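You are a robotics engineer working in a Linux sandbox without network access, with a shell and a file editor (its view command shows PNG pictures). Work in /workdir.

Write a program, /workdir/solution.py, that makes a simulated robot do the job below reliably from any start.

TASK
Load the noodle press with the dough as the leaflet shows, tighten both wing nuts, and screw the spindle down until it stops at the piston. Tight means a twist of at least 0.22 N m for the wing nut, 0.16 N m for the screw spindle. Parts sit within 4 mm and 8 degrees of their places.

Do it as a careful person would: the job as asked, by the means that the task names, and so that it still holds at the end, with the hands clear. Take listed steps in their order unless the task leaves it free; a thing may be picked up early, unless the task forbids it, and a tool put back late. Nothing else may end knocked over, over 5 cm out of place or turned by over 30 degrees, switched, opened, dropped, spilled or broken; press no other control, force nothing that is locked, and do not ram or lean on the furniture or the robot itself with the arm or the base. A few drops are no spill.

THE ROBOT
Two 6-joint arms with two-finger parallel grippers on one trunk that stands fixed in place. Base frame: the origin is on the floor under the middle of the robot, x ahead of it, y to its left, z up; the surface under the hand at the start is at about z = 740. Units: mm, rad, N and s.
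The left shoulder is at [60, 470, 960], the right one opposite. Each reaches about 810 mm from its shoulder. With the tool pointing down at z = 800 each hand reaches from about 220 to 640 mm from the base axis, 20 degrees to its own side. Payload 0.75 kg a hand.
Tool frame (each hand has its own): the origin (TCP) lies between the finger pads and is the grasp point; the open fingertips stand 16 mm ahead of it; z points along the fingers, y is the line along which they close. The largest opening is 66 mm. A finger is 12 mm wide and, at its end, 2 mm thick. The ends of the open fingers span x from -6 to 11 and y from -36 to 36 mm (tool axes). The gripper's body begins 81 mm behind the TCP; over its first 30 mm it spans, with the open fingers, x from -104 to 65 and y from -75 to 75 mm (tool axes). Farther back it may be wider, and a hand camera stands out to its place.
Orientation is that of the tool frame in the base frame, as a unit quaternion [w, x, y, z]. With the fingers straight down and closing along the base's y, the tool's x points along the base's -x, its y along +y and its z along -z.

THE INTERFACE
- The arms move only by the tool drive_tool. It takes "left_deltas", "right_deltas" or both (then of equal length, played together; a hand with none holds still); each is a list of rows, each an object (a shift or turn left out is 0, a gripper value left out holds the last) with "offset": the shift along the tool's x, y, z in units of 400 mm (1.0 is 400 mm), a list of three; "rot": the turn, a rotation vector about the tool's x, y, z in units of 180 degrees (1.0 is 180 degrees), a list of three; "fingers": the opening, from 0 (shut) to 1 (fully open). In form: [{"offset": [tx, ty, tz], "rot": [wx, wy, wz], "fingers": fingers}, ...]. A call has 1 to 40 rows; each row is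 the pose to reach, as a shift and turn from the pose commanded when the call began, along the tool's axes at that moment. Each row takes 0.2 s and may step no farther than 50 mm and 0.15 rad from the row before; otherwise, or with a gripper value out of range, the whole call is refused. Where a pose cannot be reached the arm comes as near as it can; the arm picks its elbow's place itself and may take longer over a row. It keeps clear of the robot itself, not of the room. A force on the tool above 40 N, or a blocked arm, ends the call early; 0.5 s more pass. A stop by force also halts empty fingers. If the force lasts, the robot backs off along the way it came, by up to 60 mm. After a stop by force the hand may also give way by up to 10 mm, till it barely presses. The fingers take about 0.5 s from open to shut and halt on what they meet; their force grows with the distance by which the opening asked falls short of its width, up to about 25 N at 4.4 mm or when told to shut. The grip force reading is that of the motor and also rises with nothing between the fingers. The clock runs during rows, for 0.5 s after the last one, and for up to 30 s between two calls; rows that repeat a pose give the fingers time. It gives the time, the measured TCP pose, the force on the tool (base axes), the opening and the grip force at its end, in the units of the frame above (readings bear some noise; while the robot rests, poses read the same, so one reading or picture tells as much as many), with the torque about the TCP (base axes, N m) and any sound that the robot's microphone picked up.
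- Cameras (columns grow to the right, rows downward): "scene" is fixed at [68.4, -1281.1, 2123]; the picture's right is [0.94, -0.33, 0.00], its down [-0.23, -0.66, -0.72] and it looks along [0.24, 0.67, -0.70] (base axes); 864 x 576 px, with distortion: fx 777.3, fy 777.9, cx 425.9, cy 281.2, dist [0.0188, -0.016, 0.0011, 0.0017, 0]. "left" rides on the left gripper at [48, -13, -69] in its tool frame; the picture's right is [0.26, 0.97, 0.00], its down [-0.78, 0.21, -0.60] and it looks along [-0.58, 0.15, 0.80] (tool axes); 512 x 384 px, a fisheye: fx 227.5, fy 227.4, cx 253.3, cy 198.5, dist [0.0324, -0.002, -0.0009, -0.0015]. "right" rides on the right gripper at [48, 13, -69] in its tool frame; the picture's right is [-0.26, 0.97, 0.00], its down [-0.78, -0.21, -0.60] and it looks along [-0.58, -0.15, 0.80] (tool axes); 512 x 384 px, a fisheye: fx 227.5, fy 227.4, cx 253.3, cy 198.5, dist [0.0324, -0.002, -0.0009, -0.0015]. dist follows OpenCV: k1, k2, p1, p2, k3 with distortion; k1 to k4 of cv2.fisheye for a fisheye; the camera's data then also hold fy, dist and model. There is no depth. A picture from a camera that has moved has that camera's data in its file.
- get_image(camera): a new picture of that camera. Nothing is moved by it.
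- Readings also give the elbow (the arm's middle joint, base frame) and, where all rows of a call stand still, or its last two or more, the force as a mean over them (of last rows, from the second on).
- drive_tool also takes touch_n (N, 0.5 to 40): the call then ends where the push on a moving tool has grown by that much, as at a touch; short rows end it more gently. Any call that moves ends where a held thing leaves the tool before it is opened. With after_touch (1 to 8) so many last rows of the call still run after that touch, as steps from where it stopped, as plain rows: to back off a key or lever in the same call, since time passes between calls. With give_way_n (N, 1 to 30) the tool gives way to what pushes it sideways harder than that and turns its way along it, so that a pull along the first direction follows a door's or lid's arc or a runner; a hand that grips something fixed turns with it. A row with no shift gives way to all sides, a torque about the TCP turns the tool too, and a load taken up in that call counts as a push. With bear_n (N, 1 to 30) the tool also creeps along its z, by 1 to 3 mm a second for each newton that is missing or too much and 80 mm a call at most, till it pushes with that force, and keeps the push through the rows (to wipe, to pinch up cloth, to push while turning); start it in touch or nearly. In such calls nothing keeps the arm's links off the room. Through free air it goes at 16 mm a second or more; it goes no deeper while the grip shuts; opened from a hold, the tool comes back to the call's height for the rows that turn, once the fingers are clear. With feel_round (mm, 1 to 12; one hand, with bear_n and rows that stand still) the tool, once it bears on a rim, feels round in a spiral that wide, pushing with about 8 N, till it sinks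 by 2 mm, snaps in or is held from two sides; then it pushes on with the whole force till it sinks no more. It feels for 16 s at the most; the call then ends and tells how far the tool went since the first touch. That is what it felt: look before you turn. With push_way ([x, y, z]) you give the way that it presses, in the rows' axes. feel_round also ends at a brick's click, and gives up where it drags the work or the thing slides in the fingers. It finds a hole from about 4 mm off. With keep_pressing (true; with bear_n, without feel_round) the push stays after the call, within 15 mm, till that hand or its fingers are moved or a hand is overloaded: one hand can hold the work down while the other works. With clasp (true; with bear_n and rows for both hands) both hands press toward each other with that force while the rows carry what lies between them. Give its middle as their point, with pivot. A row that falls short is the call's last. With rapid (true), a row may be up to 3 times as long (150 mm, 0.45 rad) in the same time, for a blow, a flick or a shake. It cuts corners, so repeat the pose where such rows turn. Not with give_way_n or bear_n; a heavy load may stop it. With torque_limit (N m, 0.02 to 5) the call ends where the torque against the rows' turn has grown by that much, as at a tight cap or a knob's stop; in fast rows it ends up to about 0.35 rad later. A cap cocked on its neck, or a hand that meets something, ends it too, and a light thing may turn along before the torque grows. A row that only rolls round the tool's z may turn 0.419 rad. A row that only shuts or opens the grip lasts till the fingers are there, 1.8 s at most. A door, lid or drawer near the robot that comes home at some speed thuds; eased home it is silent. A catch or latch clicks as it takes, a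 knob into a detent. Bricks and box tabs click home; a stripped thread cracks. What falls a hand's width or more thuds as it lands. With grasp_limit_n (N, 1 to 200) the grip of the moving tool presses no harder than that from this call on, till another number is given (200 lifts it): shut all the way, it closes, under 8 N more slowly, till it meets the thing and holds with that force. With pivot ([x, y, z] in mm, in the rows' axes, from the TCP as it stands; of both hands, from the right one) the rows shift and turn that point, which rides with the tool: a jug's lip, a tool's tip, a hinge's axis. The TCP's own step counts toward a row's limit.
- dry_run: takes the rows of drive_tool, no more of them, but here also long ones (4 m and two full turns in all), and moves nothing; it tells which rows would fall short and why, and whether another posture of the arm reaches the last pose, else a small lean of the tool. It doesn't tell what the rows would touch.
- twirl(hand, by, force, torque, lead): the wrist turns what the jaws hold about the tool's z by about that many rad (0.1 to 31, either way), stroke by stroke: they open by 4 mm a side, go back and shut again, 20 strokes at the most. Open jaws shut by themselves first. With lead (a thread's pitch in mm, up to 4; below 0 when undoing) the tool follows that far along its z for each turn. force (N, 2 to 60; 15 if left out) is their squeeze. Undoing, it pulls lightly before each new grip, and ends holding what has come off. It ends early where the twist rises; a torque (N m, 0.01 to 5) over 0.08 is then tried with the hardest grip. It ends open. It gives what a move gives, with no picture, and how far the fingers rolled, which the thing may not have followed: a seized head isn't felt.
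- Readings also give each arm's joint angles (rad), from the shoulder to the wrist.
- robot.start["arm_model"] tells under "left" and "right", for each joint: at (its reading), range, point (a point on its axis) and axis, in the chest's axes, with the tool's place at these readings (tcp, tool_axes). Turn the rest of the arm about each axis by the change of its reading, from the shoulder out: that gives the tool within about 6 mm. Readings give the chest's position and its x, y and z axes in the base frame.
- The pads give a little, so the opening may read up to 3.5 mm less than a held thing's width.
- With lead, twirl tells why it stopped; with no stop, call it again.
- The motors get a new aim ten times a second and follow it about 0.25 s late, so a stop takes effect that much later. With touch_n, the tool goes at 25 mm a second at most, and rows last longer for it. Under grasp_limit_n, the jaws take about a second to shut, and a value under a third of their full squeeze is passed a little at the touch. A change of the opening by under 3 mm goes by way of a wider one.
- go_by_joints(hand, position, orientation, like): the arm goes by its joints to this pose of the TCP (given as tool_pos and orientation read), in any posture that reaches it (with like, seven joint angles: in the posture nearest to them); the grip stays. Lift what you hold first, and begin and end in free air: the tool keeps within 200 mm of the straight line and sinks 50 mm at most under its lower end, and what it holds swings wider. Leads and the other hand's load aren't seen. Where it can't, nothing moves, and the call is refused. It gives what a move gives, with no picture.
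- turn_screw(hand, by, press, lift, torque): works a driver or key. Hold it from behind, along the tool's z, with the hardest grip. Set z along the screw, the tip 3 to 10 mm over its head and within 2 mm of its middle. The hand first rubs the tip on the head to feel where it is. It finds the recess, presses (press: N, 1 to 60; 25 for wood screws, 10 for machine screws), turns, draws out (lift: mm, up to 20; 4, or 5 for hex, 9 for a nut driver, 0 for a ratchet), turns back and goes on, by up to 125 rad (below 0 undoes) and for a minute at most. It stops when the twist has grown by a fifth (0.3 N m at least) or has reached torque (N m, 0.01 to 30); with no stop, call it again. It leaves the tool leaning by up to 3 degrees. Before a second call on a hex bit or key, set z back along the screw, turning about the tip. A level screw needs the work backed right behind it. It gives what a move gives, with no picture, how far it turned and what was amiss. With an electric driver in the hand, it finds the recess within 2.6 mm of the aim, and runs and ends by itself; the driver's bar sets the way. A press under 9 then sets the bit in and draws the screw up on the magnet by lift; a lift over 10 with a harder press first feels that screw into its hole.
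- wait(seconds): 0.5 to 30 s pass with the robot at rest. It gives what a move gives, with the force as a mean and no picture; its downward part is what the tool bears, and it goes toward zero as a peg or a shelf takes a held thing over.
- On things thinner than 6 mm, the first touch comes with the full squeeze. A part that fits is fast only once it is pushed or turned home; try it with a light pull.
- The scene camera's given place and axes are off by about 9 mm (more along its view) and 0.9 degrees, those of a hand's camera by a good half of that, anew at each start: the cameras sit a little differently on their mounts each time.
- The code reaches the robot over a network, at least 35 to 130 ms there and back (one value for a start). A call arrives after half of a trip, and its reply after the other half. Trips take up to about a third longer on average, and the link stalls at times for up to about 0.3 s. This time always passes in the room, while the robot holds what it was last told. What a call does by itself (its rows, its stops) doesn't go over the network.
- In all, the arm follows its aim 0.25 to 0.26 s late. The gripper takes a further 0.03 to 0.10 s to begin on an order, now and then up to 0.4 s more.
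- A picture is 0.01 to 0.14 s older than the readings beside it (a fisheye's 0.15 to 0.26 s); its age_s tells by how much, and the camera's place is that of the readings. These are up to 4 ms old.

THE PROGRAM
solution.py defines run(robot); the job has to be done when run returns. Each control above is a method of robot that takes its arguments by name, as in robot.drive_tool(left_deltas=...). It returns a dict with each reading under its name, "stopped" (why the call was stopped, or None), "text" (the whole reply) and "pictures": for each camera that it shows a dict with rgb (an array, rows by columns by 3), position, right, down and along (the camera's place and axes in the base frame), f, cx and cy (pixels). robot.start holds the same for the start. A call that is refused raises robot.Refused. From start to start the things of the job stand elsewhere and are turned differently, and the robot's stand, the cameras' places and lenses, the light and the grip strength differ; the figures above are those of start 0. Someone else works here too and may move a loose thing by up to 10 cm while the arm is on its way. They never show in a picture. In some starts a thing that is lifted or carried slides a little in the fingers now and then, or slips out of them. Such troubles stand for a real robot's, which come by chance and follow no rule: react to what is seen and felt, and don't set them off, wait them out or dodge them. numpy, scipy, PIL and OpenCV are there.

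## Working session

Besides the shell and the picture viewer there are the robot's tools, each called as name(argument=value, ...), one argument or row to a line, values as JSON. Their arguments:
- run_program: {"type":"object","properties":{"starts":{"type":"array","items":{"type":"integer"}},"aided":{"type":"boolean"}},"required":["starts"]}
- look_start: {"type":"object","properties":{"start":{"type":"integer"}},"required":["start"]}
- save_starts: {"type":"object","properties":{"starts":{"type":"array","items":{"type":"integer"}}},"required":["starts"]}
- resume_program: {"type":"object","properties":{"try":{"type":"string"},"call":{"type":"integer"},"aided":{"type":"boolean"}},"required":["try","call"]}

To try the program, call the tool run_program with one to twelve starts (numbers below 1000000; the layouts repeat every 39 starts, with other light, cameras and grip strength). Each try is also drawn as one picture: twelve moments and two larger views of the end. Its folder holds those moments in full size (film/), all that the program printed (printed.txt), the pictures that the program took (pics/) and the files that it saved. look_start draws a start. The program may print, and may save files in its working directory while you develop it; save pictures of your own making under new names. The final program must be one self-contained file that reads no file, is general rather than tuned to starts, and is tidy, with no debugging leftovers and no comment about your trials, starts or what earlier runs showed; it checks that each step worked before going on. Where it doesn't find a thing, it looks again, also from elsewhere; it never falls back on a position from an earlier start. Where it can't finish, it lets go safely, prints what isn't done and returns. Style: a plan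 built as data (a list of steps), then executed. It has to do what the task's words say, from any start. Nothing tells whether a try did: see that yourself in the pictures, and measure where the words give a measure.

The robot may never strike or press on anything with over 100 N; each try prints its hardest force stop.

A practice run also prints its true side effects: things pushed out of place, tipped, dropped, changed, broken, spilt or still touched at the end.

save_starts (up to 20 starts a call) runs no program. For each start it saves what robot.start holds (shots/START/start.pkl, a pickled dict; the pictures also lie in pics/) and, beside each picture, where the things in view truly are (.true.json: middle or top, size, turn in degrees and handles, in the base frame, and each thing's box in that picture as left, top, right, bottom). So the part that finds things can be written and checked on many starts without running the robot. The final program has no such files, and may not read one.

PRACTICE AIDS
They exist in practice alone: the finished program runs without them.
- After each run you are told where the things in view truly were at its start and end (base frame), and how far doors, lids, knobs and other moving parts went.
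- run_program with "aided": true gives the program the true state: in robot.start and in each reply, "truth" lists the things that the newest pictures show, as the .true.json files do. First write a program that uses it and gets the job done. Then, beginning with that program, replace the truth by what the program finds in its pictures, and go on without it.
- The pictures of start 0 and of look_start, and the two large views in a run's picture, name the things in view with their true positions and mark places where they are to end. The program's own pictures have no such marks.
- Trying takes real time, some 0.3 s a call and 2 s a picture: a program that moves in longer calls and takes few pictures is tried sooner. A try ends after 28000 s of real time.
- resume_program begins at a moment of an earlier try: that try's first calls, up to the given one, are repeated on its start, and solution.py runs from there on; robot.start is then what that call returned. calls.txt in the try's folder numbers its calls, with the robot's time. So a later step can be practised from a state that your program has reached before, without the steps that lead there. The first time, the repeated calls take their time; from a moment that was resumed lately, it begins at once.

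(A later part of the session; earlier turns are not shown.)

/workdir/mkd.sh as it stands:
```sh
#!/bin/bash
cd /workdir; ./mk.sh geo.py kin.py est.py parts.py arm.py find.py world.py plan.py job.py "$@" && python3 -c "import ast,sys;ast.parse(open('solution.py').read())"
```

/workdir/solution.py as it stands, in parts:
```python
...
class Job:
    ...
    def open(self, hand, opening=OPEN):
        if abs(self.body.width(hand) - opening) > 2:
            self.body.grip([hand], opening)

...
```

```bash
cd /workdir && cat mk.sh; cat geo.py | sed -n 1,214p; sed -n 270,440p geo.py
```

```text
#!/bin/bash
cd /workdir; cat "$@" | grep -v -E '^from (geo|kin|models|dv|see|act|est|parts|arm|plan|job|find|world) import' > solution.py
import contextlib
import functools
import itertools
import math
from collections import namedtuple

import numpy as np
import cv2
from scipy.linalg import block_diag
from scipy.spatial.transform import Rotation
from scipy.spatial import ConvexHull, cKDTree
from scipy.ndimage import map_coordinates

X, Y, Z = np.eye(3)
TABLE = 740.0


# ---------------------------------------------------------------- poses

def unit(v):
    v = np.asarray(v, float)
    return v / (np.linalg.norm(v, axis=-1, keepdims=True) + 1e-12)


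def turn(vector):
    return Rotation.from_rotvec(vector).as_matrix()


def turn_of(matrix):
    return Rotation.from_matrix(matrix[:3, :3]).as_rotvec()


def frame(place=(0, 0, 0), axes=None):
    pose = np.eye(4)
    pose[:3, 3] = place
    if axes is not None:
        pose[:3, :3] = axes
    return pose


def upright(x, y, z, yaw=0.0):
    return frame((x, y, z), turn(Z * yaw))


def inverse(pose):
    return frame(-pose[:3, :3].T @ pose[:3, 3], pose[:3, :3].T)


def carry(pose, points):
    return np.asarray(points, float) @ pose[:3, :3].T + pose[:3, 3]


def nudge(pose, step):
    """The pose shifted by step[:3] and turned about its origin by step[3:], in the outer axes."""
    return frame(pose[:3, 3] + step[:3], turn(step[3:]) @ pose[:3, :3])


def gap(pose, other):
    """The step that nudges other to pose."""
    return np.r_[pose[:3, 3] - other[:3, 3], turn_of(pose[:3, :3] @ other[:3, :3].T)]


def yaw_of(pose):
    return math.atan2(pose[1, 0], pose[0, 0])


def tilt_of(pose):
    return math.acos(np.clip(pose[2, 2], -1.0, 1.0))


def wrap(angle, period=2 * math.pi):
    return (angle + period / 2) % period - period / 2


def across(axis):
    u = unit(np.cross(axis, X if abs(axis[0]) < 0.9 else Y))
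    return u, np.cross(axis, u)


# ---------------------------------------------------------------- solids

class Tube:
    """A round rod from a to b, with a bore if one is given."""

    def __init__(self, stuff, a, b, radius, bore=0.0, rims=(0, 1), count=None):
        self.stuff, self.a, self.b = stuff, np.array(a, float), np.array(b, float)
        self.radius, self.bore, self.rims = radius, bore, rims
        self.length = np.linalg.norm(self.b - self.a)
        self.axis = (self.b - self.a) / self.length
        self.round, self.long = count or (int(np.clip(2.5 * radius, 16, 60)), int(np.clip(self.length / 3.5, 2, 20)))

    def hit(self, eye, rays):
        start = eye - self.a
        height, climb = start @ self.axis, rays @ self.axis
        climb = np.where(np.abs(climb) < 1e-9, 1e-9, climb)
        ends = -height / climb, (self.length - height) / climb
        flat = start - height * self.axis
        a, b = np.maximum(1 - climb ** 2, 1e-12), rays @ flat

        def span(radius):
            square = b * b - a * (flat @ flat - radius * radius)
            root = np.sqrt(np.maximum(square, 0))
            return np.where(square > 0, (-b - root) / a, np.inf), np.where(square > 0, (-b + root) / a, -np.inf)

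        near, far = span(self.radius)
        near, far = np.maximum(near, np.minimum(*ends)), np.minimum(far, np.maximum(*ends))
        if self.bore:
            enter, leave = span(self.bore)
            near = np.where((near > enter) & (near < leave), leave, near)
        return np.where((near < far) & (near > 0), near, np.inf)

    def outline(self, eye):
        u, v = across(self.axis)
        angles = np.arange(self.round)[:, None] * 2 * math.pi / self.round
        out, along = np.cos(angles) * u + np.sin(angles) * v, np.cos(angles) * v - np.sin(angles) * u
        points, ways = [], []
        for rim in self.rims:
            for radius in (self.radius, self.bore):
                if radius:
                    points.append((self.a, self.b)[rim] + radius * out)
                    ways.append(along)
        flat = eye - self.a
        flat = flat - (flat @ self.axis) * self.axis
        cosine = min(self.radius / (np.linalg.norm(flat) + 1e-9), 1.0)
        steps = (np.arange(self.long)[:, None] + 0.5) / self.long * self.length * self.axis
        for sign in (-1, 1):
            side = cosine * unit(flat) + sign * math.sqrt(1 - cosine ** 2) * np.cross(self.axis, unit(flat))
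            points.append(self.a + steps + self.radius * side)
            ways.append(np.tile(self.axis, (self.long, 1)))
        return np.vstack(points), np.vstack(ways)


class Ball:
    def __init__(self, stuff, centre, radius, count=24):
        self.stuff, self.centre, self.radius, self.count = stuff, np.array(centre, float), radius, count

    def hit(self, eye, rays):
        start = eye - self.centre
        b = rays @ start
        square = b * b - start @ start + self.radius ** 2
        near = -b - np.sqrt(np.maximum(square, 0))
        return np.where((square > 0) & (near > 0), near, np.inf)

    def outline(self, eye):
        distance = np.linalg.norm(eye - self.centre)
        axis, sine = (eye - self.centre) / distance, min(self.radius / distance, 1.0)
        u = unit(np.cross(axis, [0.3, 0.9, 0.01]))
        v = np.cross(axis, u)
        angles = np.arange(self.count)[:, None] * 2 * math.pi / max(self.count, 1)
        out = np.cos(angles) * u + np.sin(angles) * v
        return self.centre + self.radius * (sine * axis + math.sqrt(1 - sine ** 2) * out), np.cross(axis, out)


class Hull:
    """The convex hull of some corners; lines are the (corner, corner, samples) that show as edges."""

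    def __init__(self, stuff, corners, lines=()):
        self.stuff, self.corners = stuff, np.array(corners, float)
        self.faces = np.unique(np.round(ConvexHull(self.corners).equations, 6), axis=0)
        points, ways = [np.zeros((0, 3))], [np.zeros((0, 3))]
        for i, j, count in lines:
            a, b = self.corners[i], self.corners[j]
            points.append(a + (np.arange(count)[:, None] + 0.5) / count * (b - a))
            ways.append(np.tile(unit(b - a), (count, 1)))
        self.points, self.ways = np.vstack(points), np.vstack(ways)

    def hit(self, eye, rays):
        height, climb = self.faces[:, :3] @ eye + self.faces[:, 3], rays @ self.faces[:, :3].T
        reach = -height / np.where(np.abs(climb) < 1e-9, 1e-9, climb)
        near = np.where(climb < 0, reach, -np.inf).max(axis=1)
        far = np.where(climb >= 0, reach, np.inf).min(axis=1)
        return np.where((near < far) & (near > 0), near, np.inf)

    def outline(self, eye):
        return self.points, self.ways


class Placed:
    """A solid at a pose."""

    def __init__(self, solid, pose):
        self.stuff, self.solid, self.pose, self.back = solid.stuff, solid, pose, inverse(pose)

    def hit(self, eye, rays):
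        return self.solid.hit(carry(self.back, eye), rays @ self.pose[:3, :3])

    def outline(self, eye):
        points, ways = self.solid.outline(carry(self.back, eye))
        return carry(self.pose, points), ways @ self.back[:3, :3]


def box(stuff, low, high, counts=(0, 0, 0)):
    corners = [[(low, high)[k >> axis & 1][axis] for axis in range(3)] for k in range(8)]
    lines = [(k, k | 1 << axis, counts[axis]) for axis in range(3) for k in range(8) if counts[axis] and not k >> axis & 1]
    return Hull(stuff, corners, lines)


def cast(scene, eye, rays):
    """Depth and stuff of what each ray meets first; scene is a list of (solids, pose)."""
    depth, stuff = np.full(len(rays), np.inf), np.zeros(len(rays), int)
    for solids, pose in scene:
        own_eye, own_rays = carry(inverse(pose), eye), rays @ pose[:3, :3]
        for solid in solids:
            reach = solid.hit(own_eye, own_rays)
            stuff = np.where(reach < depth, solid.stuff, stuff)
            depth = np.minimum(depth, reach)
    return depth, stuff


STUFFS = NOTHING, IRON, POST, STEEL, BRASS, DOUGH, SHADED_DOUGH, WOOD, FINGER, SHINE = range(10)


# ---------------------------------------------------------------- pictures

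def outline_of(solids, eye):
    parts = [solid.outline(eye) for solid in solids]
    return np.vstack([p[0] for p in parts]), np.vstack([p[1] for p in parts])


class Edges:
    """The visible edge points of a model at a pose, with what lies on either side of each."""

    def __init__(self, picture, solids, pose, others=()):
        points, ways = outline_of(solids, inverse(pose)[:3, 3])
        seen = carry(pose, points)
        pixels = picture.pixels(seen)
        along = picture.pixels(seen + 0.05 * ways @ pose[:3, :3].T) - pixels
        index = np.flatnonzero(picture.inside(pixels) & (seen[:, 2] > 0))
        points, seen, pixels, along = points[index], seen[index], pixels[index], unit(along[index])
        normals = np.column_stack([-along[:, 1], along[:, 0]])
        scene, distance = [(solids, pose)] + list(others), np.linalg.norm(seen, axis=1)
        probes = np.vstack([pixels + s * normals for s in (-1.5, -0.15, 0.15, 1.5)])
        depth, stuff = (a.reshape(4, -1) for a in cast(scene, np.zeros(3), picture.rays(probes)))
        near = np.minimum(depth, distance + 400)
        visible = np.maximum(near[1], near[2]) > distance - 0.6
        kink = np.abs(near[0] + near[3] - 2 * distance) > 0.7 * 1.5 * distance / picture.focus[0]
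        keep = visible & ((kink & ~np.isin(stuff[0], (DOUGH, SHADED_DOUGH))) | (stuff[0] != stuff[3]))
        self.index, self.points, self.pixels, self.normals = index[keep], points[keep], pixels[keep], normals[keep]
        self.behind, self.ahead = stuff[0, keep], stuff[3, keep]
        self.gleam = 1.0 * (self.ahead == BRASS) - (self.behind == BRASS)


GREY = np.array([0.3, 0.5, 0.2])
YELLOW = np.array([0.6, 0.4, -1.0])
RED = np.array([1.2, -0.8, -0.4])


def contrast_rule(behind, ahead):
    """The colour change expected across an edge from one stuff to another; zero where it may be any."""
    if behind == ahead:
        return np.zeros(3)
    for stuff, colour in ((FINGER, -GREY), (BRASS, YELLOW), (WOOD, RED), (DOUGH, GREY), (SHINE, GREY), (IRON, -GREY)):
        if stuff in (behind, ahead):
            if stuff == IRON and POST in (behind, ahead):
                break
            return colour if stuff == ahead else -colour
    return np.zeros(3)


RULES = np.array([[contrast_rule(a, b) for b in STUFFS] for a in STUFFS])


def edge_scores(picture, edges, offsets):
    """How much each place along each edge point's normal looks like that edge, from 0 toward 1."""
    along = edges.normals[:, None, ::-1] * [1, -1]
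    line = edges.pixels[:, None] + offsets[None, :, None] * edges.normals[:, None]
    wide = np.concatenate([line[:, :1] - np.array([1.0, 0.5])[:, None] * edges.normals[:, None], line,
                           line[:, -1:] + np.array([0.5, 1.0])[:, None] * edges.normals[:, None]], axis=1)
    colours = sum(picture.sample(wide + k * along) for k in (-1, 0, 1)) / 3
    change = colours[:, 4:] - colours[:, :-4]
    rule = RULES[edges.behind, edges.ahead]
    score = np.where(rule.any(axis=1)[:, None], np.einsum('nsc,nc->ns', change, rule),
                     np.linalg.norm(change, axis=2) / math.sqrt(3))
    score = np.maximum(score, map_coordinates(picture.glare, line.T[::-1], order=0).T * edges.gleam[:, None] * (change @ GREY))
    level = (colours[:, 2:-2] @ GREY).mean(axis=1, keepdims=True)
    return np.maximum(score, 0) / (0.1 * level + 6) * picture.inside(line, 1)


def match(picture, edges, reach):
    """For each edge point the shift along its normal to the edge in the picture, and how sure that is."""
    offsets = np.arange(-math.ceil(reach) - 0.5, math.ceil(reach) + 0.6, 0.5)
    score = edge_scores(picture, edges, offsets)
    before, here, after = score[:, :-2], score[:, 1:-1], score[:, 2:]
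    merit = np.where((here >= before) & (here > after), here / (1 + here), 0) * np.exp(-(offsets[1:-1] / reach) ** 2)
    rows, best = np.arange(len(score)), merit.argmax(axis=1)
    a, b, c = before[rows, best], here[rows, best], after[rows, best]
    shift = offsets[1:-1][best] + 0.25 * (a - c) / np.minimum(a - 2 * b + c, -1e-9) * (merit[rows, best] > 0)
    return shift, np.where(merit[rows, best] > 0, b * b / (0.25 + b * b), 0)


def fit(picture, solids, pose, spread, others=(), reaches=(6, 4, 3, 2, 2), anchor=None):
    """Refine a model's pose in the camera's frame to the picture's edges.

    spread is a 6 x k matrix whose columns are the steps (as for nudge) that the pose may be off from the anchor,
    one standard deviation each. Gives the pose, the share of edge points that agree, and their information matrix.
    """
    anchor = pose if anchor is None else anchor
    state = np.linalg.lstsq(spread, gap(pose, anchor), rcond=None)[0]
    share, information = 0.0, np.zeros((6, 6))
    for reach in reaches:
        pose = nudge(anchor, spread @ state)
        edges = Edges(picture, solids, pose, others)
        if len(edges.points) < 8:
            return pose, 0.0, np.zeros((6, 6))
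        shift, sure = match(picture, edges, reach)
        slope = slopes(picture, edges, pose)
        lever, step = slope @ spread, np.zeros(len(state))
        for width in (reach, reach / 2, max(reach / 3, 0.7), max(reach / 4, 0.6)):
            weight = sure / (1 + ((shift - lever @ step) / width) ** 2) ** 2 / 1.5 ** 2
            step = np.linalg.solve(lever.T * weight @ lever + np.eye(len(state)), lever.T * weight @ shift - state)
        state = state + step
        share = float(np.mean(sure * (np.abs(shift - lever @ step) < 1.0)))
        information = slope.T * weight @ slope
    return nudge(anchor, spread @ state), share, information


def slopes(picture, edges, pose):
    """How far each edge point moves along its normal, in pixels, for a nudge of the pose."""
    seen = carry(pose, edges.points)
    shift = np.column_stack([np.sum((picture.pixels(seen + 0.01 * axis) - edges.pixels) * edges.normals, axis=1)
                             for axis in (X, Y, Z)]) / 0.01
    return np.hstack([shift, np.cross(seen - pose[:3, 3], shift)])


def search(picture, solids, pose, steps, others=()):
    """Of the pose nudged by each of the steps, the one whose edges agree best with the picture, and how well."""
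    edges = Edges(picture, solids, pose, others)
    if len(edges.points) < 8:
        return pose, 0.0
    pick = np.linspace(0, len(edges.points) - 1, min(len(edges.points), 220)).astype(int)
    arms = edges.points[pick] @ pose[:3, :3].T
    turned = np.einsum('kij,nj->kni', Rotation.from_rotvec(steps[:, 3:]).as_matrix(), arms)
    pixels = picture.pixels((turned + (pose[:3, 3] + steps[:, :3])[:, None]).reshape(-1, 3)).reshape(len(steps), -1, 2)
    good = picture.inside(pixels)
    cols, rows = (np.clip(np.rint(pixels[..., k]).astype(int), 0, n - 1) for k, n in enumerate((picture.width, picture.height)))
    soft = cv2.GaussianBlur(picture.colour, (0, 0), 1.2)
    level = 0.1 * soft @ GREY + 6
    slope_x, slope_y = (cv2.Sobel(soft, cv2.CV_32F, *way) / (2.5 * level[..., None]) for way in ((1, 0), (0, 1)))
    normals, rule = edges.normals[pick].astype(np.float32), RULES[edges.behind, edges.ahead][pick]
    change = slope_x[rows, cols] * normals[:, :1] + slope_y[rows, cols] * normals[:, 1:]
    score = np.where(rule.any(axis=1), np.einsum('knc,nc->kn', change, rule), 0.6 * np.linalg.norm(change, axis=2) / math.sqrt(3))
    score = np.where(picture.glare[rows, cols], np.maximum(score, edges.gleam[pick] * (change @ GREY)), score)
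    merit = np.mean(good * score / (1 + np.abs(score)), axis=1)
    return nudge(pose, steps[merit.argmax()]), float(merit.max())


def lattice(*ranges):
    """All sums of one step from each range; a range is (six-vector, how far either way, how many values)."""
    steps = np.zeros((1, 6))
    for way, far, count in ranges:
        steps = (steps[:, None] + np.linspace(-far, far, count)[:, None] * way).reshape(-1, 6)
    return steps


def shift_of(way):
    return np.r_[way, 0, 0, 0]


def spin_of(axis):
    return np.r_[0, 0, 0, axis]


def hunt(picture, solids, pose, spread, others=(), budget=9000):
    """Search three standard deviations round a pose, along the ways that show most in the picture; then fit."""
    edges = Edges(picture, solids, pose, others)
    if len(edges.points) < 12:
        return pose, 0.0, np.zeros((6, 6))
    _, sizes, ways = np.linalg.svd(slopes(picture, edges, pose) @ spread / math.sqrt(len(edges.points)), full_matrices=False)
    halves, best = np.floor(2.0 * sizes + 0.3), pose
    while halves.any():
        used = halves.copy()
        while np.prod(2 * used + 1) > budget:
            used = np.floor(used * 0.9)
        steps = lattice(*[(spread @ way, 1.5 * half / size, int(2 * count + 1))
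                          for way, size, half, count in zip(ways, sizes, halves, used) if count])
        best, _ = search(picture, solids, best, steps, others)
        halves = np.where(used < halves, np.ceil(halves / (used + 1)), 0) if np.any(used < halves) else 0 * halves
    return fit(picture, solids, best, 3 * spread, others, (4, 3, 2, 2), pose)
```

```bash
cd /workdir && cat kin.py est.py
```

```text
from geo import *


# ---------------------------------------------------------------- arms

SIDE = {'left': 1, 'right': -1}
UPPER, FORE, WRIST, CROOK = math.hypot(300, 60), 300.0, 200.0, math.atan2(60, 300)
DOWNWARD = np.diag([-1.0, 1.0, -1.0])


def shoulder(hand):
    return np.array([60.0, 470.0 * SIDE[hand], 960.0])


def about_y(angle):
    c, s = math.cos(angle), math.sin(angle)
    return np.array([[c, 0, s], [0, 1, 0], [-s, 0, c]])


def about_z(angle):
    c, s = math.cos(angle), math.sin(angle)
    return np.array([[c, -s, 0], [s, c, 0], [0, 0, 1]])


def chain(hand, q):
    """The tool's pose at six joint angles, and a point on each joint's axis with that axis."""
    side, base = SIDE[hand], shoulder(hand)
    swing = about_z(-side * q[0])
    elbow = base + UPPER * (swing @ about_y(q[1] + CROOK))[:, 2]
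    fore = swing @ about_y(q[1] + q[2])
    wrist = elbow + FORE * fore[:, 2]
    rolled = fore @ about_z(-side * q[3])
    tool = rolled @ about_y(q[4]) @ about_z(-side * q[5])
    points = np.array([base, base, elbow, wrist, wrist, wrist])
    axes = np.array([-side * Z, swing[:, 1], swing[:, 1], -side * fore[:, 2], rolled[:, 1], -side * tool[:, 2]])
    return frame(wrist + WRIST * tool[:, 2], tool), points, axes


def joints_for(hand, pose):
    """The joint angles that reach the pose with the elbow up and the wrist unflipped, or come nearest to it."""
    side = SIDE[hand]
    reach = pose[:3, 3] - WRIST * pose[:3, 2] - shoulder(hand)
    span = np.linalg.norm(reach)
    heading, slope = math.atan2(reach[1], reach[0]), math.acos(reach[2] / span)
    span = min(max(span, 60.0), UPPER + FORE - 0.5)
    upper = slope - math.acos((UPPER ** 2 + span ** 2 - FORE ** 2) / (2 * UPPER * span))
    fore = upper + math.acos((span ** 2 - UPPER ** 2 - FORE ** 2) / (2 * UPPER * FORE))
    rest = (about_z(heading) @ about_y(fore)).T @ pose[:3, :3]
    return np.array([-side * heading, upper - CROOK, fore - upper + CROOK, -side * math.atan2(rest[1, 2], rest[0, 2]),
                     math.acos(np.clip(rest[2, 2], -1, 1)), -side * math.atan2(rest[2, 1], -rest[2, 0])])


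def stretch(hand, pose):
    return np.linalg.norm(pose[:3, 3] - WRIST * pose[:3, 2] - shoulder(hand))


def bearing(hand, place):
    way = np.asarray(place)[:2] - shoulder(hand)[:2]
    return math.atan2(way[1], way[0])


def pointing(place, yaw, lean=0.0, toward=None):
    """Fingers down with the tool's -x along yaw, then leant so that they point toward that heading."""
    toward = yaw if toward is None else toward
    return frame(place, turn(lean * np.array([math.sin(toward), -math.cos(toward), 0])) @ about_z(yaw) @ DOWNWARD)


def read_pose(reply, hand):
    w, x, y, z = reply[hand + '_orientation']
    return frame(reply[hand + '_tool_pos'], Rotation.from_quat([x, y, z, w]).as_matrix())


def read_joints(reply, hand):
    return np.array(reply[hand + '_joint angles'])[[0, 1, 3, 4, 5, 6]]
from geo import *
from kin import *


# ---------------------------------------------------------------- what is where

OFFSET_DOUBT = np.radians([1.5, 0.8, 0.8, 4.0, 1.5, 4.0])
MOUNT_DOUBT = np.array([0.6, 0.6, 1.0, 0.004, 0.004, 0.004])
VIEW_DOUBT = np.array([0.45, 0.45, 0.45, 0.003, 0.003, 0.003])


class View:
    """A hand camera's picture with the arm's readings at that moment."""

    def __init__(self, hand, picture, joints, reading, width):
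        self.hand, self.picture, self.joints, self.reading, self.width = hand, picture, joints, reading, width


class Estimate:
    """Least squares over all sightings for each arm's joint offsets and camera mount, and for the poses of things."""

    def __init__(self, mounts):
        self.anchors, self.sightings = [], []
        self.state, self.prior, self.covariance = np.zeros(0), np.zeros(0), np.zeros((0, 0))
        self.offset_slot = {hand: self.add(None, OFFSET_DOUBT) for hand in SIDE}
        self.mount_slot = {hand: self.add(mounts[hand], MOUNT_DOUBT) for hand in SIDE}

    def add(self, anchor, doubt, spare=None):
        """Take in six more unknowns and give their slot, which is the spare one if no sighting rests on that."""
        if spare is None or any(slot == spare for _, slot, _, _ in self.sightings):
            spare = len(self.anchors)
            self.anchors.append(None)
            self.state, self.prior = np.pad(self.state, (0, 6)), np.pad(self.prior, (0, 6))
            self.covariance = np.pad(self.covariance, (0, 6))
        own = slice(6 * spare, 6 * spare + 6)
        self.anchors[spare], self.prior[own], self.covariance[own, own] = anchor, 1 / np.square(doubt), np.diag(np.square(doubt))
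        return spare

    def pose(self, slot):
        return nudge(self.anchors[slot], self.state.reshape(-1, 6)[slot])

    def offsets(self, hand):
        return self.state.reshape(-1, 6)[self.offset_slot[hand]]

    def mount(self, hand):
        return self.pose(self.mount_slot[hand])

    def set_mount(self, hand, pose):
        self.anchors[self.mount_slot[hand]] = pose

    def tool(self, hand, joints, reading):
        """The true pose of a tool at these readings."""
        return chain(hand, joints + self.offsets(hand))[0] @ inverse(chain(hand, joints)[0]) @ reading

    def camera(self, view):
        return self.tool(view.hand, view.joints, view.reading) @ self.mount(view.hand)

    def linear(self, view, slot):
        """A thing's pose as a view should show it, its slopes to the unknowns, which those are, and the view's own noise."""
        tool = self.tool(view.hand, view.joints, view.reading)
        camera, pose = tool @ self.mount(view.hand), self.pose(slot)
        _, points, axes = chain(view.hand, view.joints + self.offsets(view.hand))

        def shifts(ways):
            return np.hstack([ways, np.zeros((3, 3))])

        def spins(ways, about):
            return np.hstack([np.cross(ways, pose[:3, 3] - about), ways])

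        own = tool[:3, :3].T
        back = block_diag(camera[:3, :3].T, camera[:3, :3].T)
        slope = back @ np.vstack([-spins(axes, points), -shifts(own), -spins(own, camera[:3, 3]), np.eye(6)]).T
        noise = back @ np.vstack([shifts(own), spins(own, tool[:3, 3])]).T * VIEW_DOUBT
        slots = np.array([self.offset_slot[view.hand], self.mount_slot[view.hand], slot])
        return inverse(camera) @ pose, slope, (6 * slots[:, None] + np.arange(6)).ravel(), noise @ noise.T

    def expect(self, view, slot):
        """A thing's pose as a view should show it, and the spread of that (as for fit)."""
        pose, slope, index, noise = self.linear(view, slot)
        return pose, np.linalg.cholesky(slope @ self.covariance[np.ix_(index, index)] @ slope.T + noise)

    def note(self, view, slot, seen, information):
        self.sightings.append((View(view.hand, None, view.joints, view.reading, view.width), slot, seen, information))
        self.solve()

    def solve(self):
        for _ in range(2):
            normal, pull = np.diag(self.prior), -self.prior * self.state
            for view, slot, seen, information in self.sightings:
                pose, slope, index, noise = self.linear(view, slot)
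                miss = gap(seen, pose)
                weight = information @ np.linalg.inv(np.eye(6) + noise @ information)
                if view is not self.sightings[-1][0]:
                    weight = weight / max(1.0, math.sqrt(abs(miss @ weight @ miss) / 12))
                normal[np.ix_(index, index)] += slope.T @ weight @ slope
                pull[index] += slope.T @ weight @ miss
            self.covariance = np.linalg.inv(normal)
            self.state = self.state + self.covariance @ pull
```

```bash
cd /workdir && ./mkd.sh && python3 -m pyflakes solution.py 2>&1 | head; python3 - <<'EOF'
import ast,re,collections
s=open('solution.py').read(); t=ast.parse(s)
names=collections.Counter(re.findall(r'[A-Za-z_]\w*',s))
for n in ast.walk(t):
    if isinstance(n,(ast.FunctionDef,ast.ClassDef)) and names[n.name]<2 and not n.name.startswith('__'): print('unused def',n.name)
    if isinstance(n,ast.Name) and isinstance(n.ctx,ast.Store) and names[n.id]<2: print('unused name',n.id)
    if isinstance(n,ast.Attribute) and isinstance(n.ctx,ast.Store) and names[n.attr]<2: print('unused attr',n.attr)
for f in ast.walk(t):
    if isinstance(f,ast.FunctionDef):
        st={n.id for n in ast.walk(f) if isinstance(n,ast.Name) and isinstance(n.ctx,ast.Store)}|{a.arg for a in f.args.args}
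        ld={n.id for n in ast.walk(f) if isinstance(n,ast.Name) and isinstance(n.ctx,ast.Load)}
        for x in st-ld-{'_','self'}: print('unused local',f.name,x)
L=s.split('\n'); print(len(L), collections.Counter(len(l)//5*5 for l in L if len(l)>120))
for i,l in enumerate(L):
    if len(l)>130: print(i+1,len(l),l.strip()[:80])
print([i for i in range(len(L)-3) if not any(L[i:i+3])])
EOF
```

```text
python3.13: No module named pyflakes
unused name NOTHING
unused local outline eye
2178 Counter({120: 23, 125: 20, 130: 9, 135: 2, 140: 1})
751 138 return [(toppled(kind, tilt, roll), 2 * math.pi) for tilt in tilts for roll in r
1167 135 own, others = (cast(scene, np.zeros(3), picture.rays(pixels))[0] for scene in ([
1210 134 return sorted(found, key=lambda guess: (0 if last is None else np.linalg.norm(ga
1344 131 return [chain(hand, np.array([(1 - t) ** 3, 3 * t * (1 - t) ** 2, 3 * t * t * (1
1373 140 return [row for a, b, free in zip([start] + poses, poses, frees) for row in betw
1474 131 grasp = upright(-np.sign(lean) * grip.along, 0, 0, grip.crosswise * math.pi / 2)
1616 131 and taken.query(outline * [1, 1, 0])[0].min() > 45 and room.merit(hand, [tool, l
[]
```

```bash
cd /workdir && mkdir -p bak2 && cp *.py bak2/ && awk 'length>120{print FILENAME":"FNR":"$0}' geo.py kin.py est.py parts.py arm.py find.py world.py plan.py job.py
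```

```text
geo.py:194:    lines = [(k, k | 1 << axis, counts[axis]) for axis in range(3) for k in range(8) if counts[axis] and not k >> axis & 1]
geo.py:329:    score = np.maximum(score, map_coordinates(picture.glare, line.T[::-1], order=0).T * edges.gleam[:, None] * (change @ GREY))
geo.py:390:    cols, rows = (np.clip(np.rint(pixels[..., k]).astype(int), 0, n - 1) for k, n in enumerate((picture.width, picture.height)))
geo.py:396:    score = np.where(rule.any(axis=1), np.einsum('knc,nc->kn', change, rule), 0.6 * np.linalg.norm(change, axis=2) / math.sqrt(3))
geo.py:423:    _, sizes, ways = np.linalg.svd(slopes(picture, edges, pose) @ spread / math.sqrt(len(edges.points)), full_matrices=False)
est.py:36:        self.anchors[spare], self.prior[own], self.covariance[own, own] = anchor, 1 / np.square(doubt), np.diag(np.square(doubt))
est.py:59:        """A thing's pose as a view should show it, its slopes to the unknowns, which those are, and the view's own noise."""
parts.py:63:        solids += [Hull(FINGER, [(x, k * (inner + y), z) for x, y, z in corners], [(0, 1, 8), (0, 4, 30), (3, 7, 30), (1, 3, 1)]),
parts.py:64:                   Tube(FINGER, (17.6, k * (inner + 7.1), -50.3), (17.6, k * (inner + 25.4), -50.3), 10.25, count=(40, 10)),
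parts.py:100:            angles = np.linspace(0, 2 * math.pi, max(8, int(2 * math.pi * solid.radius / pitch)), endpoint=False)[:, None]
parts.py:104:            points.append(solid.centre + solid.radius * unit(lattice(*[(shift_of(way), 1, 4) for way in (X, Y, Z)])[:, :3]))
parts.py:151:    return [(toppled(kind, tilt, roll), 2 * math.pi) for tilt in tilts for roll in range(0, 180 if tilt and kind not in ROUND else 1, 45)]
arm.py:61:        self.command = chain(self.hand, self.aim + joints_for(self.hand, self.command) - joints_for(self.hand, before))[0]
arm.py:111:                    {'offset': np.round(step[:3, 3] / 400, 9).tolist(), 'rot': np.round(turn_of(step) / math.pi, 9).tolist(),
arm.py:160:        """Alight until the miss is within these bounds, or nearly enough after some tries, or the hand rests on something."""
arm.py:163:            if (math.hypot(*miss[:2]) < across * slack and abs(miss[2]) < upward * slack) or self.reply[hand + '_force'][2] > 11:
arm.py:175:        return self.drive({hand: [arm.command @ upright(0, 0, 0, angle * (k + 1) / count) for k in range(count)]}, **options)
find.py:15:    """Refine a pose to several pictures at once, and give how well it fits; a shot is (picture, camera, solids, others)."""
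world.py:12:HOLD_DOUBTS = ((0.4, 0.25, 0.4, 0.003, 0.004, 0.004), (0.5, 0.25, 3, 0.008, 0.03, 0.04), (2.5, 0.4, 3, 0.03, 0.06, 0.05))
world.py:13:DISC_DOUBTS = ((0.4, 0.25, 0.4, 0.003, 0.004, 0.004), (0.3, 0.25, 2, 0.06, 0.06, 0.004), (1.2, 0.4, 3, 0.08, 0.1, 0.004))
world.py:51:        self.slots[name] = self.estimate.add(pose, np.array([shift, shift, lift, tilt, tilt, spin]), self.slots.get(name))
world.py:62:        """The solids by which a thing is known, and the rest of the scene; the bar under both nuts counts with the stand."""
world.py:64:            return SHAPES[name] + [Placed(solid, self.riders['bar']) for solid in SHAPES['bar']], self.scene(view, name, 'bar')
world.py:98:        tool, doubts = inverse(self.estimate.mount(view.hand)), np.array(DISC_DOUBTS if self.held == 'disc' else HOLD_DOUBTS)
world.py:106:        doubts = [(0.25, 0.25, 0.5, 0.004, 0.004, spin), (0.7, 0.7, 1.5, 0.025, 0.025, 2 * spin), (2, 2, 4, 0.06, 0.06, 4 * spin)]
world.py:115:        """Whether a view shows brass, or dough, where a round part with this pose in the camera's frame should show it."""
world.py:118:        own, others = (cast(scene, np.zeros(3), picture.rays(pixels))[0] for scene in ([(SHAPES[name], pose)], self.scene(view, name)))
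world.py:145:        free = (GRID[..., 0] > self.edge + 8) & (np.abs(GRID[..., 1]) < 660) & (near < (950 if kind == 'leaflet' else 790))
world.py:152:        """Poses that the views suggest for a thing, each with its score and how unusual a rest it is; the likeliest first.
world.py:160:            found = [guess for rest, period in rests for guess in likely_poses(layer, kind, rest, period, cells, count, lifts)]
world.py:161:            return sorted(found, key=lambda guess: (0 if last is None else np.linalg.norm(gap(guess[0], last)[:2]) / 2000) - guess[1])
world.py:196:            share = np.mean([self.sight(view, name, 1) * min(self.shown(view, name) / 50, 1) for view in suppose(pose, unusual)])
plan.py:16:    """The gripper with its camera and the wrist behind it: the faces of each convex piece, and points on their edges."""
plan.py:87:    """Rows along a curve in the joints' space that bulges up, back along the tool and toward the shoulder, and ends along x."""
plan.py:89:    handles = [nudge(pose, shift_of(min(top - pose[2, 3], 2.5 * height) * Z - back * pose[:3, 2] - front * (pose is end) * X
plan.py:90:                                    - inward * unit((pose[:3, 3] - shoulder(hand)) * [1, 1, 0]))) for pose in (start, end)]
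plan.py:94:        return [chain(hand, np.array([(1 - t) ** 3, 3 * t * (1 - t) ** 2, 3 * t * t * (1 - t), t ** 3]) @ knots)[0] for t in times]
plan.py:104:        return min(free, room.round_hand(hand, pose, width)) - 99 * (q[1] > 1.21 or q[4] < 0.12 or max(q[3], q[5]) > 2.9)
plan.py:116:        needs = [min(22.0, *(free - 1 + 0.12 * np.linalg.norm(gap(pose, other)[:3]) for other, free in ends)) for pose in poses]
plan.py:123:    return [row for a, b, free in zip([start] + poses, poses, frees) for row in between(a, b, rows_needed(a, b, max(2 * free - 10, 10), 1))]
plan.py:217:    options = [(grip.cost + abs(lean) / 12 + 1.5 * (lean > 10) + abs(side) / 2.5, math.radians(lean), math.radians(side), grip)
plan.py:224:        grasp = upright(-np.sign(lean) * grip.along, 0, 0, grip.crosswise * math.pi / 2) @ pinch(grip.tips, grip.ahead, lean, side)
plan.py:234:            k = np.argmax(merits - [0.5 * abs(joints_for(hand, pose)[5] - roll) + 20 * abs(pose[2, 1]) for pose in takes])
plan.py:295:    return {hand: grasp for hand, (_, grasp) in grasps.items()} if all(merit > 2 for merit, _ in grasps.values()) else None
plan.py:308:    spots = (nudge(start, step) for step in sorted(steps, key=lambda step: np.linalg.norm(step[:2]) + 60 * abs(step[5])))
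plan.py:335:        if cost < best[0] and plan_holds({name: things[name] for name in things if name not in blockers}, riders, corners):
plan.py:348:    spots = (spot for spot in spots_round(start, edge, 160, 160, 0.5) if 'piston' not in riders or in_screwing_reach(spot))
plan.py:357:    """Where a held part can be stood on the table with that slant, nearest to that far aside first, each with the tool's pose."""
plan.py:365:            if (outline[:, 0].min() > max(edge + 40, 270) and np.abs(outline[:, 1]).max() < 540 and room.off_walls(outline) > 50
plan.py:366:                    and taken.query(outline * [1, 1, 0])[0].min() > 45 and room.merit(hand, [tool, lifted(tool, RISE)], OPEN) > 6):
job.py:35:        self.told = {hand: inverse(read_pose(robot.start, hand)) @ Picture(robot.start['pictures'][hand]).told for hand in SIDE}
job.py:202:        """Take a part so that it can be fitted. If no hand can, move the stand, or stand the part up on a better place."""
job.py:363:        posts = {hand: carry(inverse(body.tool(hand)) @ corners[0], (0, side * STUD_SPACING, 135)) for hand, side in SIDE.items()}
job.py:419:            self.slide(min(ways_between(things['stand'], home), key=lambda corners: len(in_the_way(things, others, corners))))
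job.py:444:        x, y, _ = carry(part, Z * (tips + 8 - part[2, 3])) if leaning else seat_pose(self.world.things(), name, 0, 0)[:3, 3]
```

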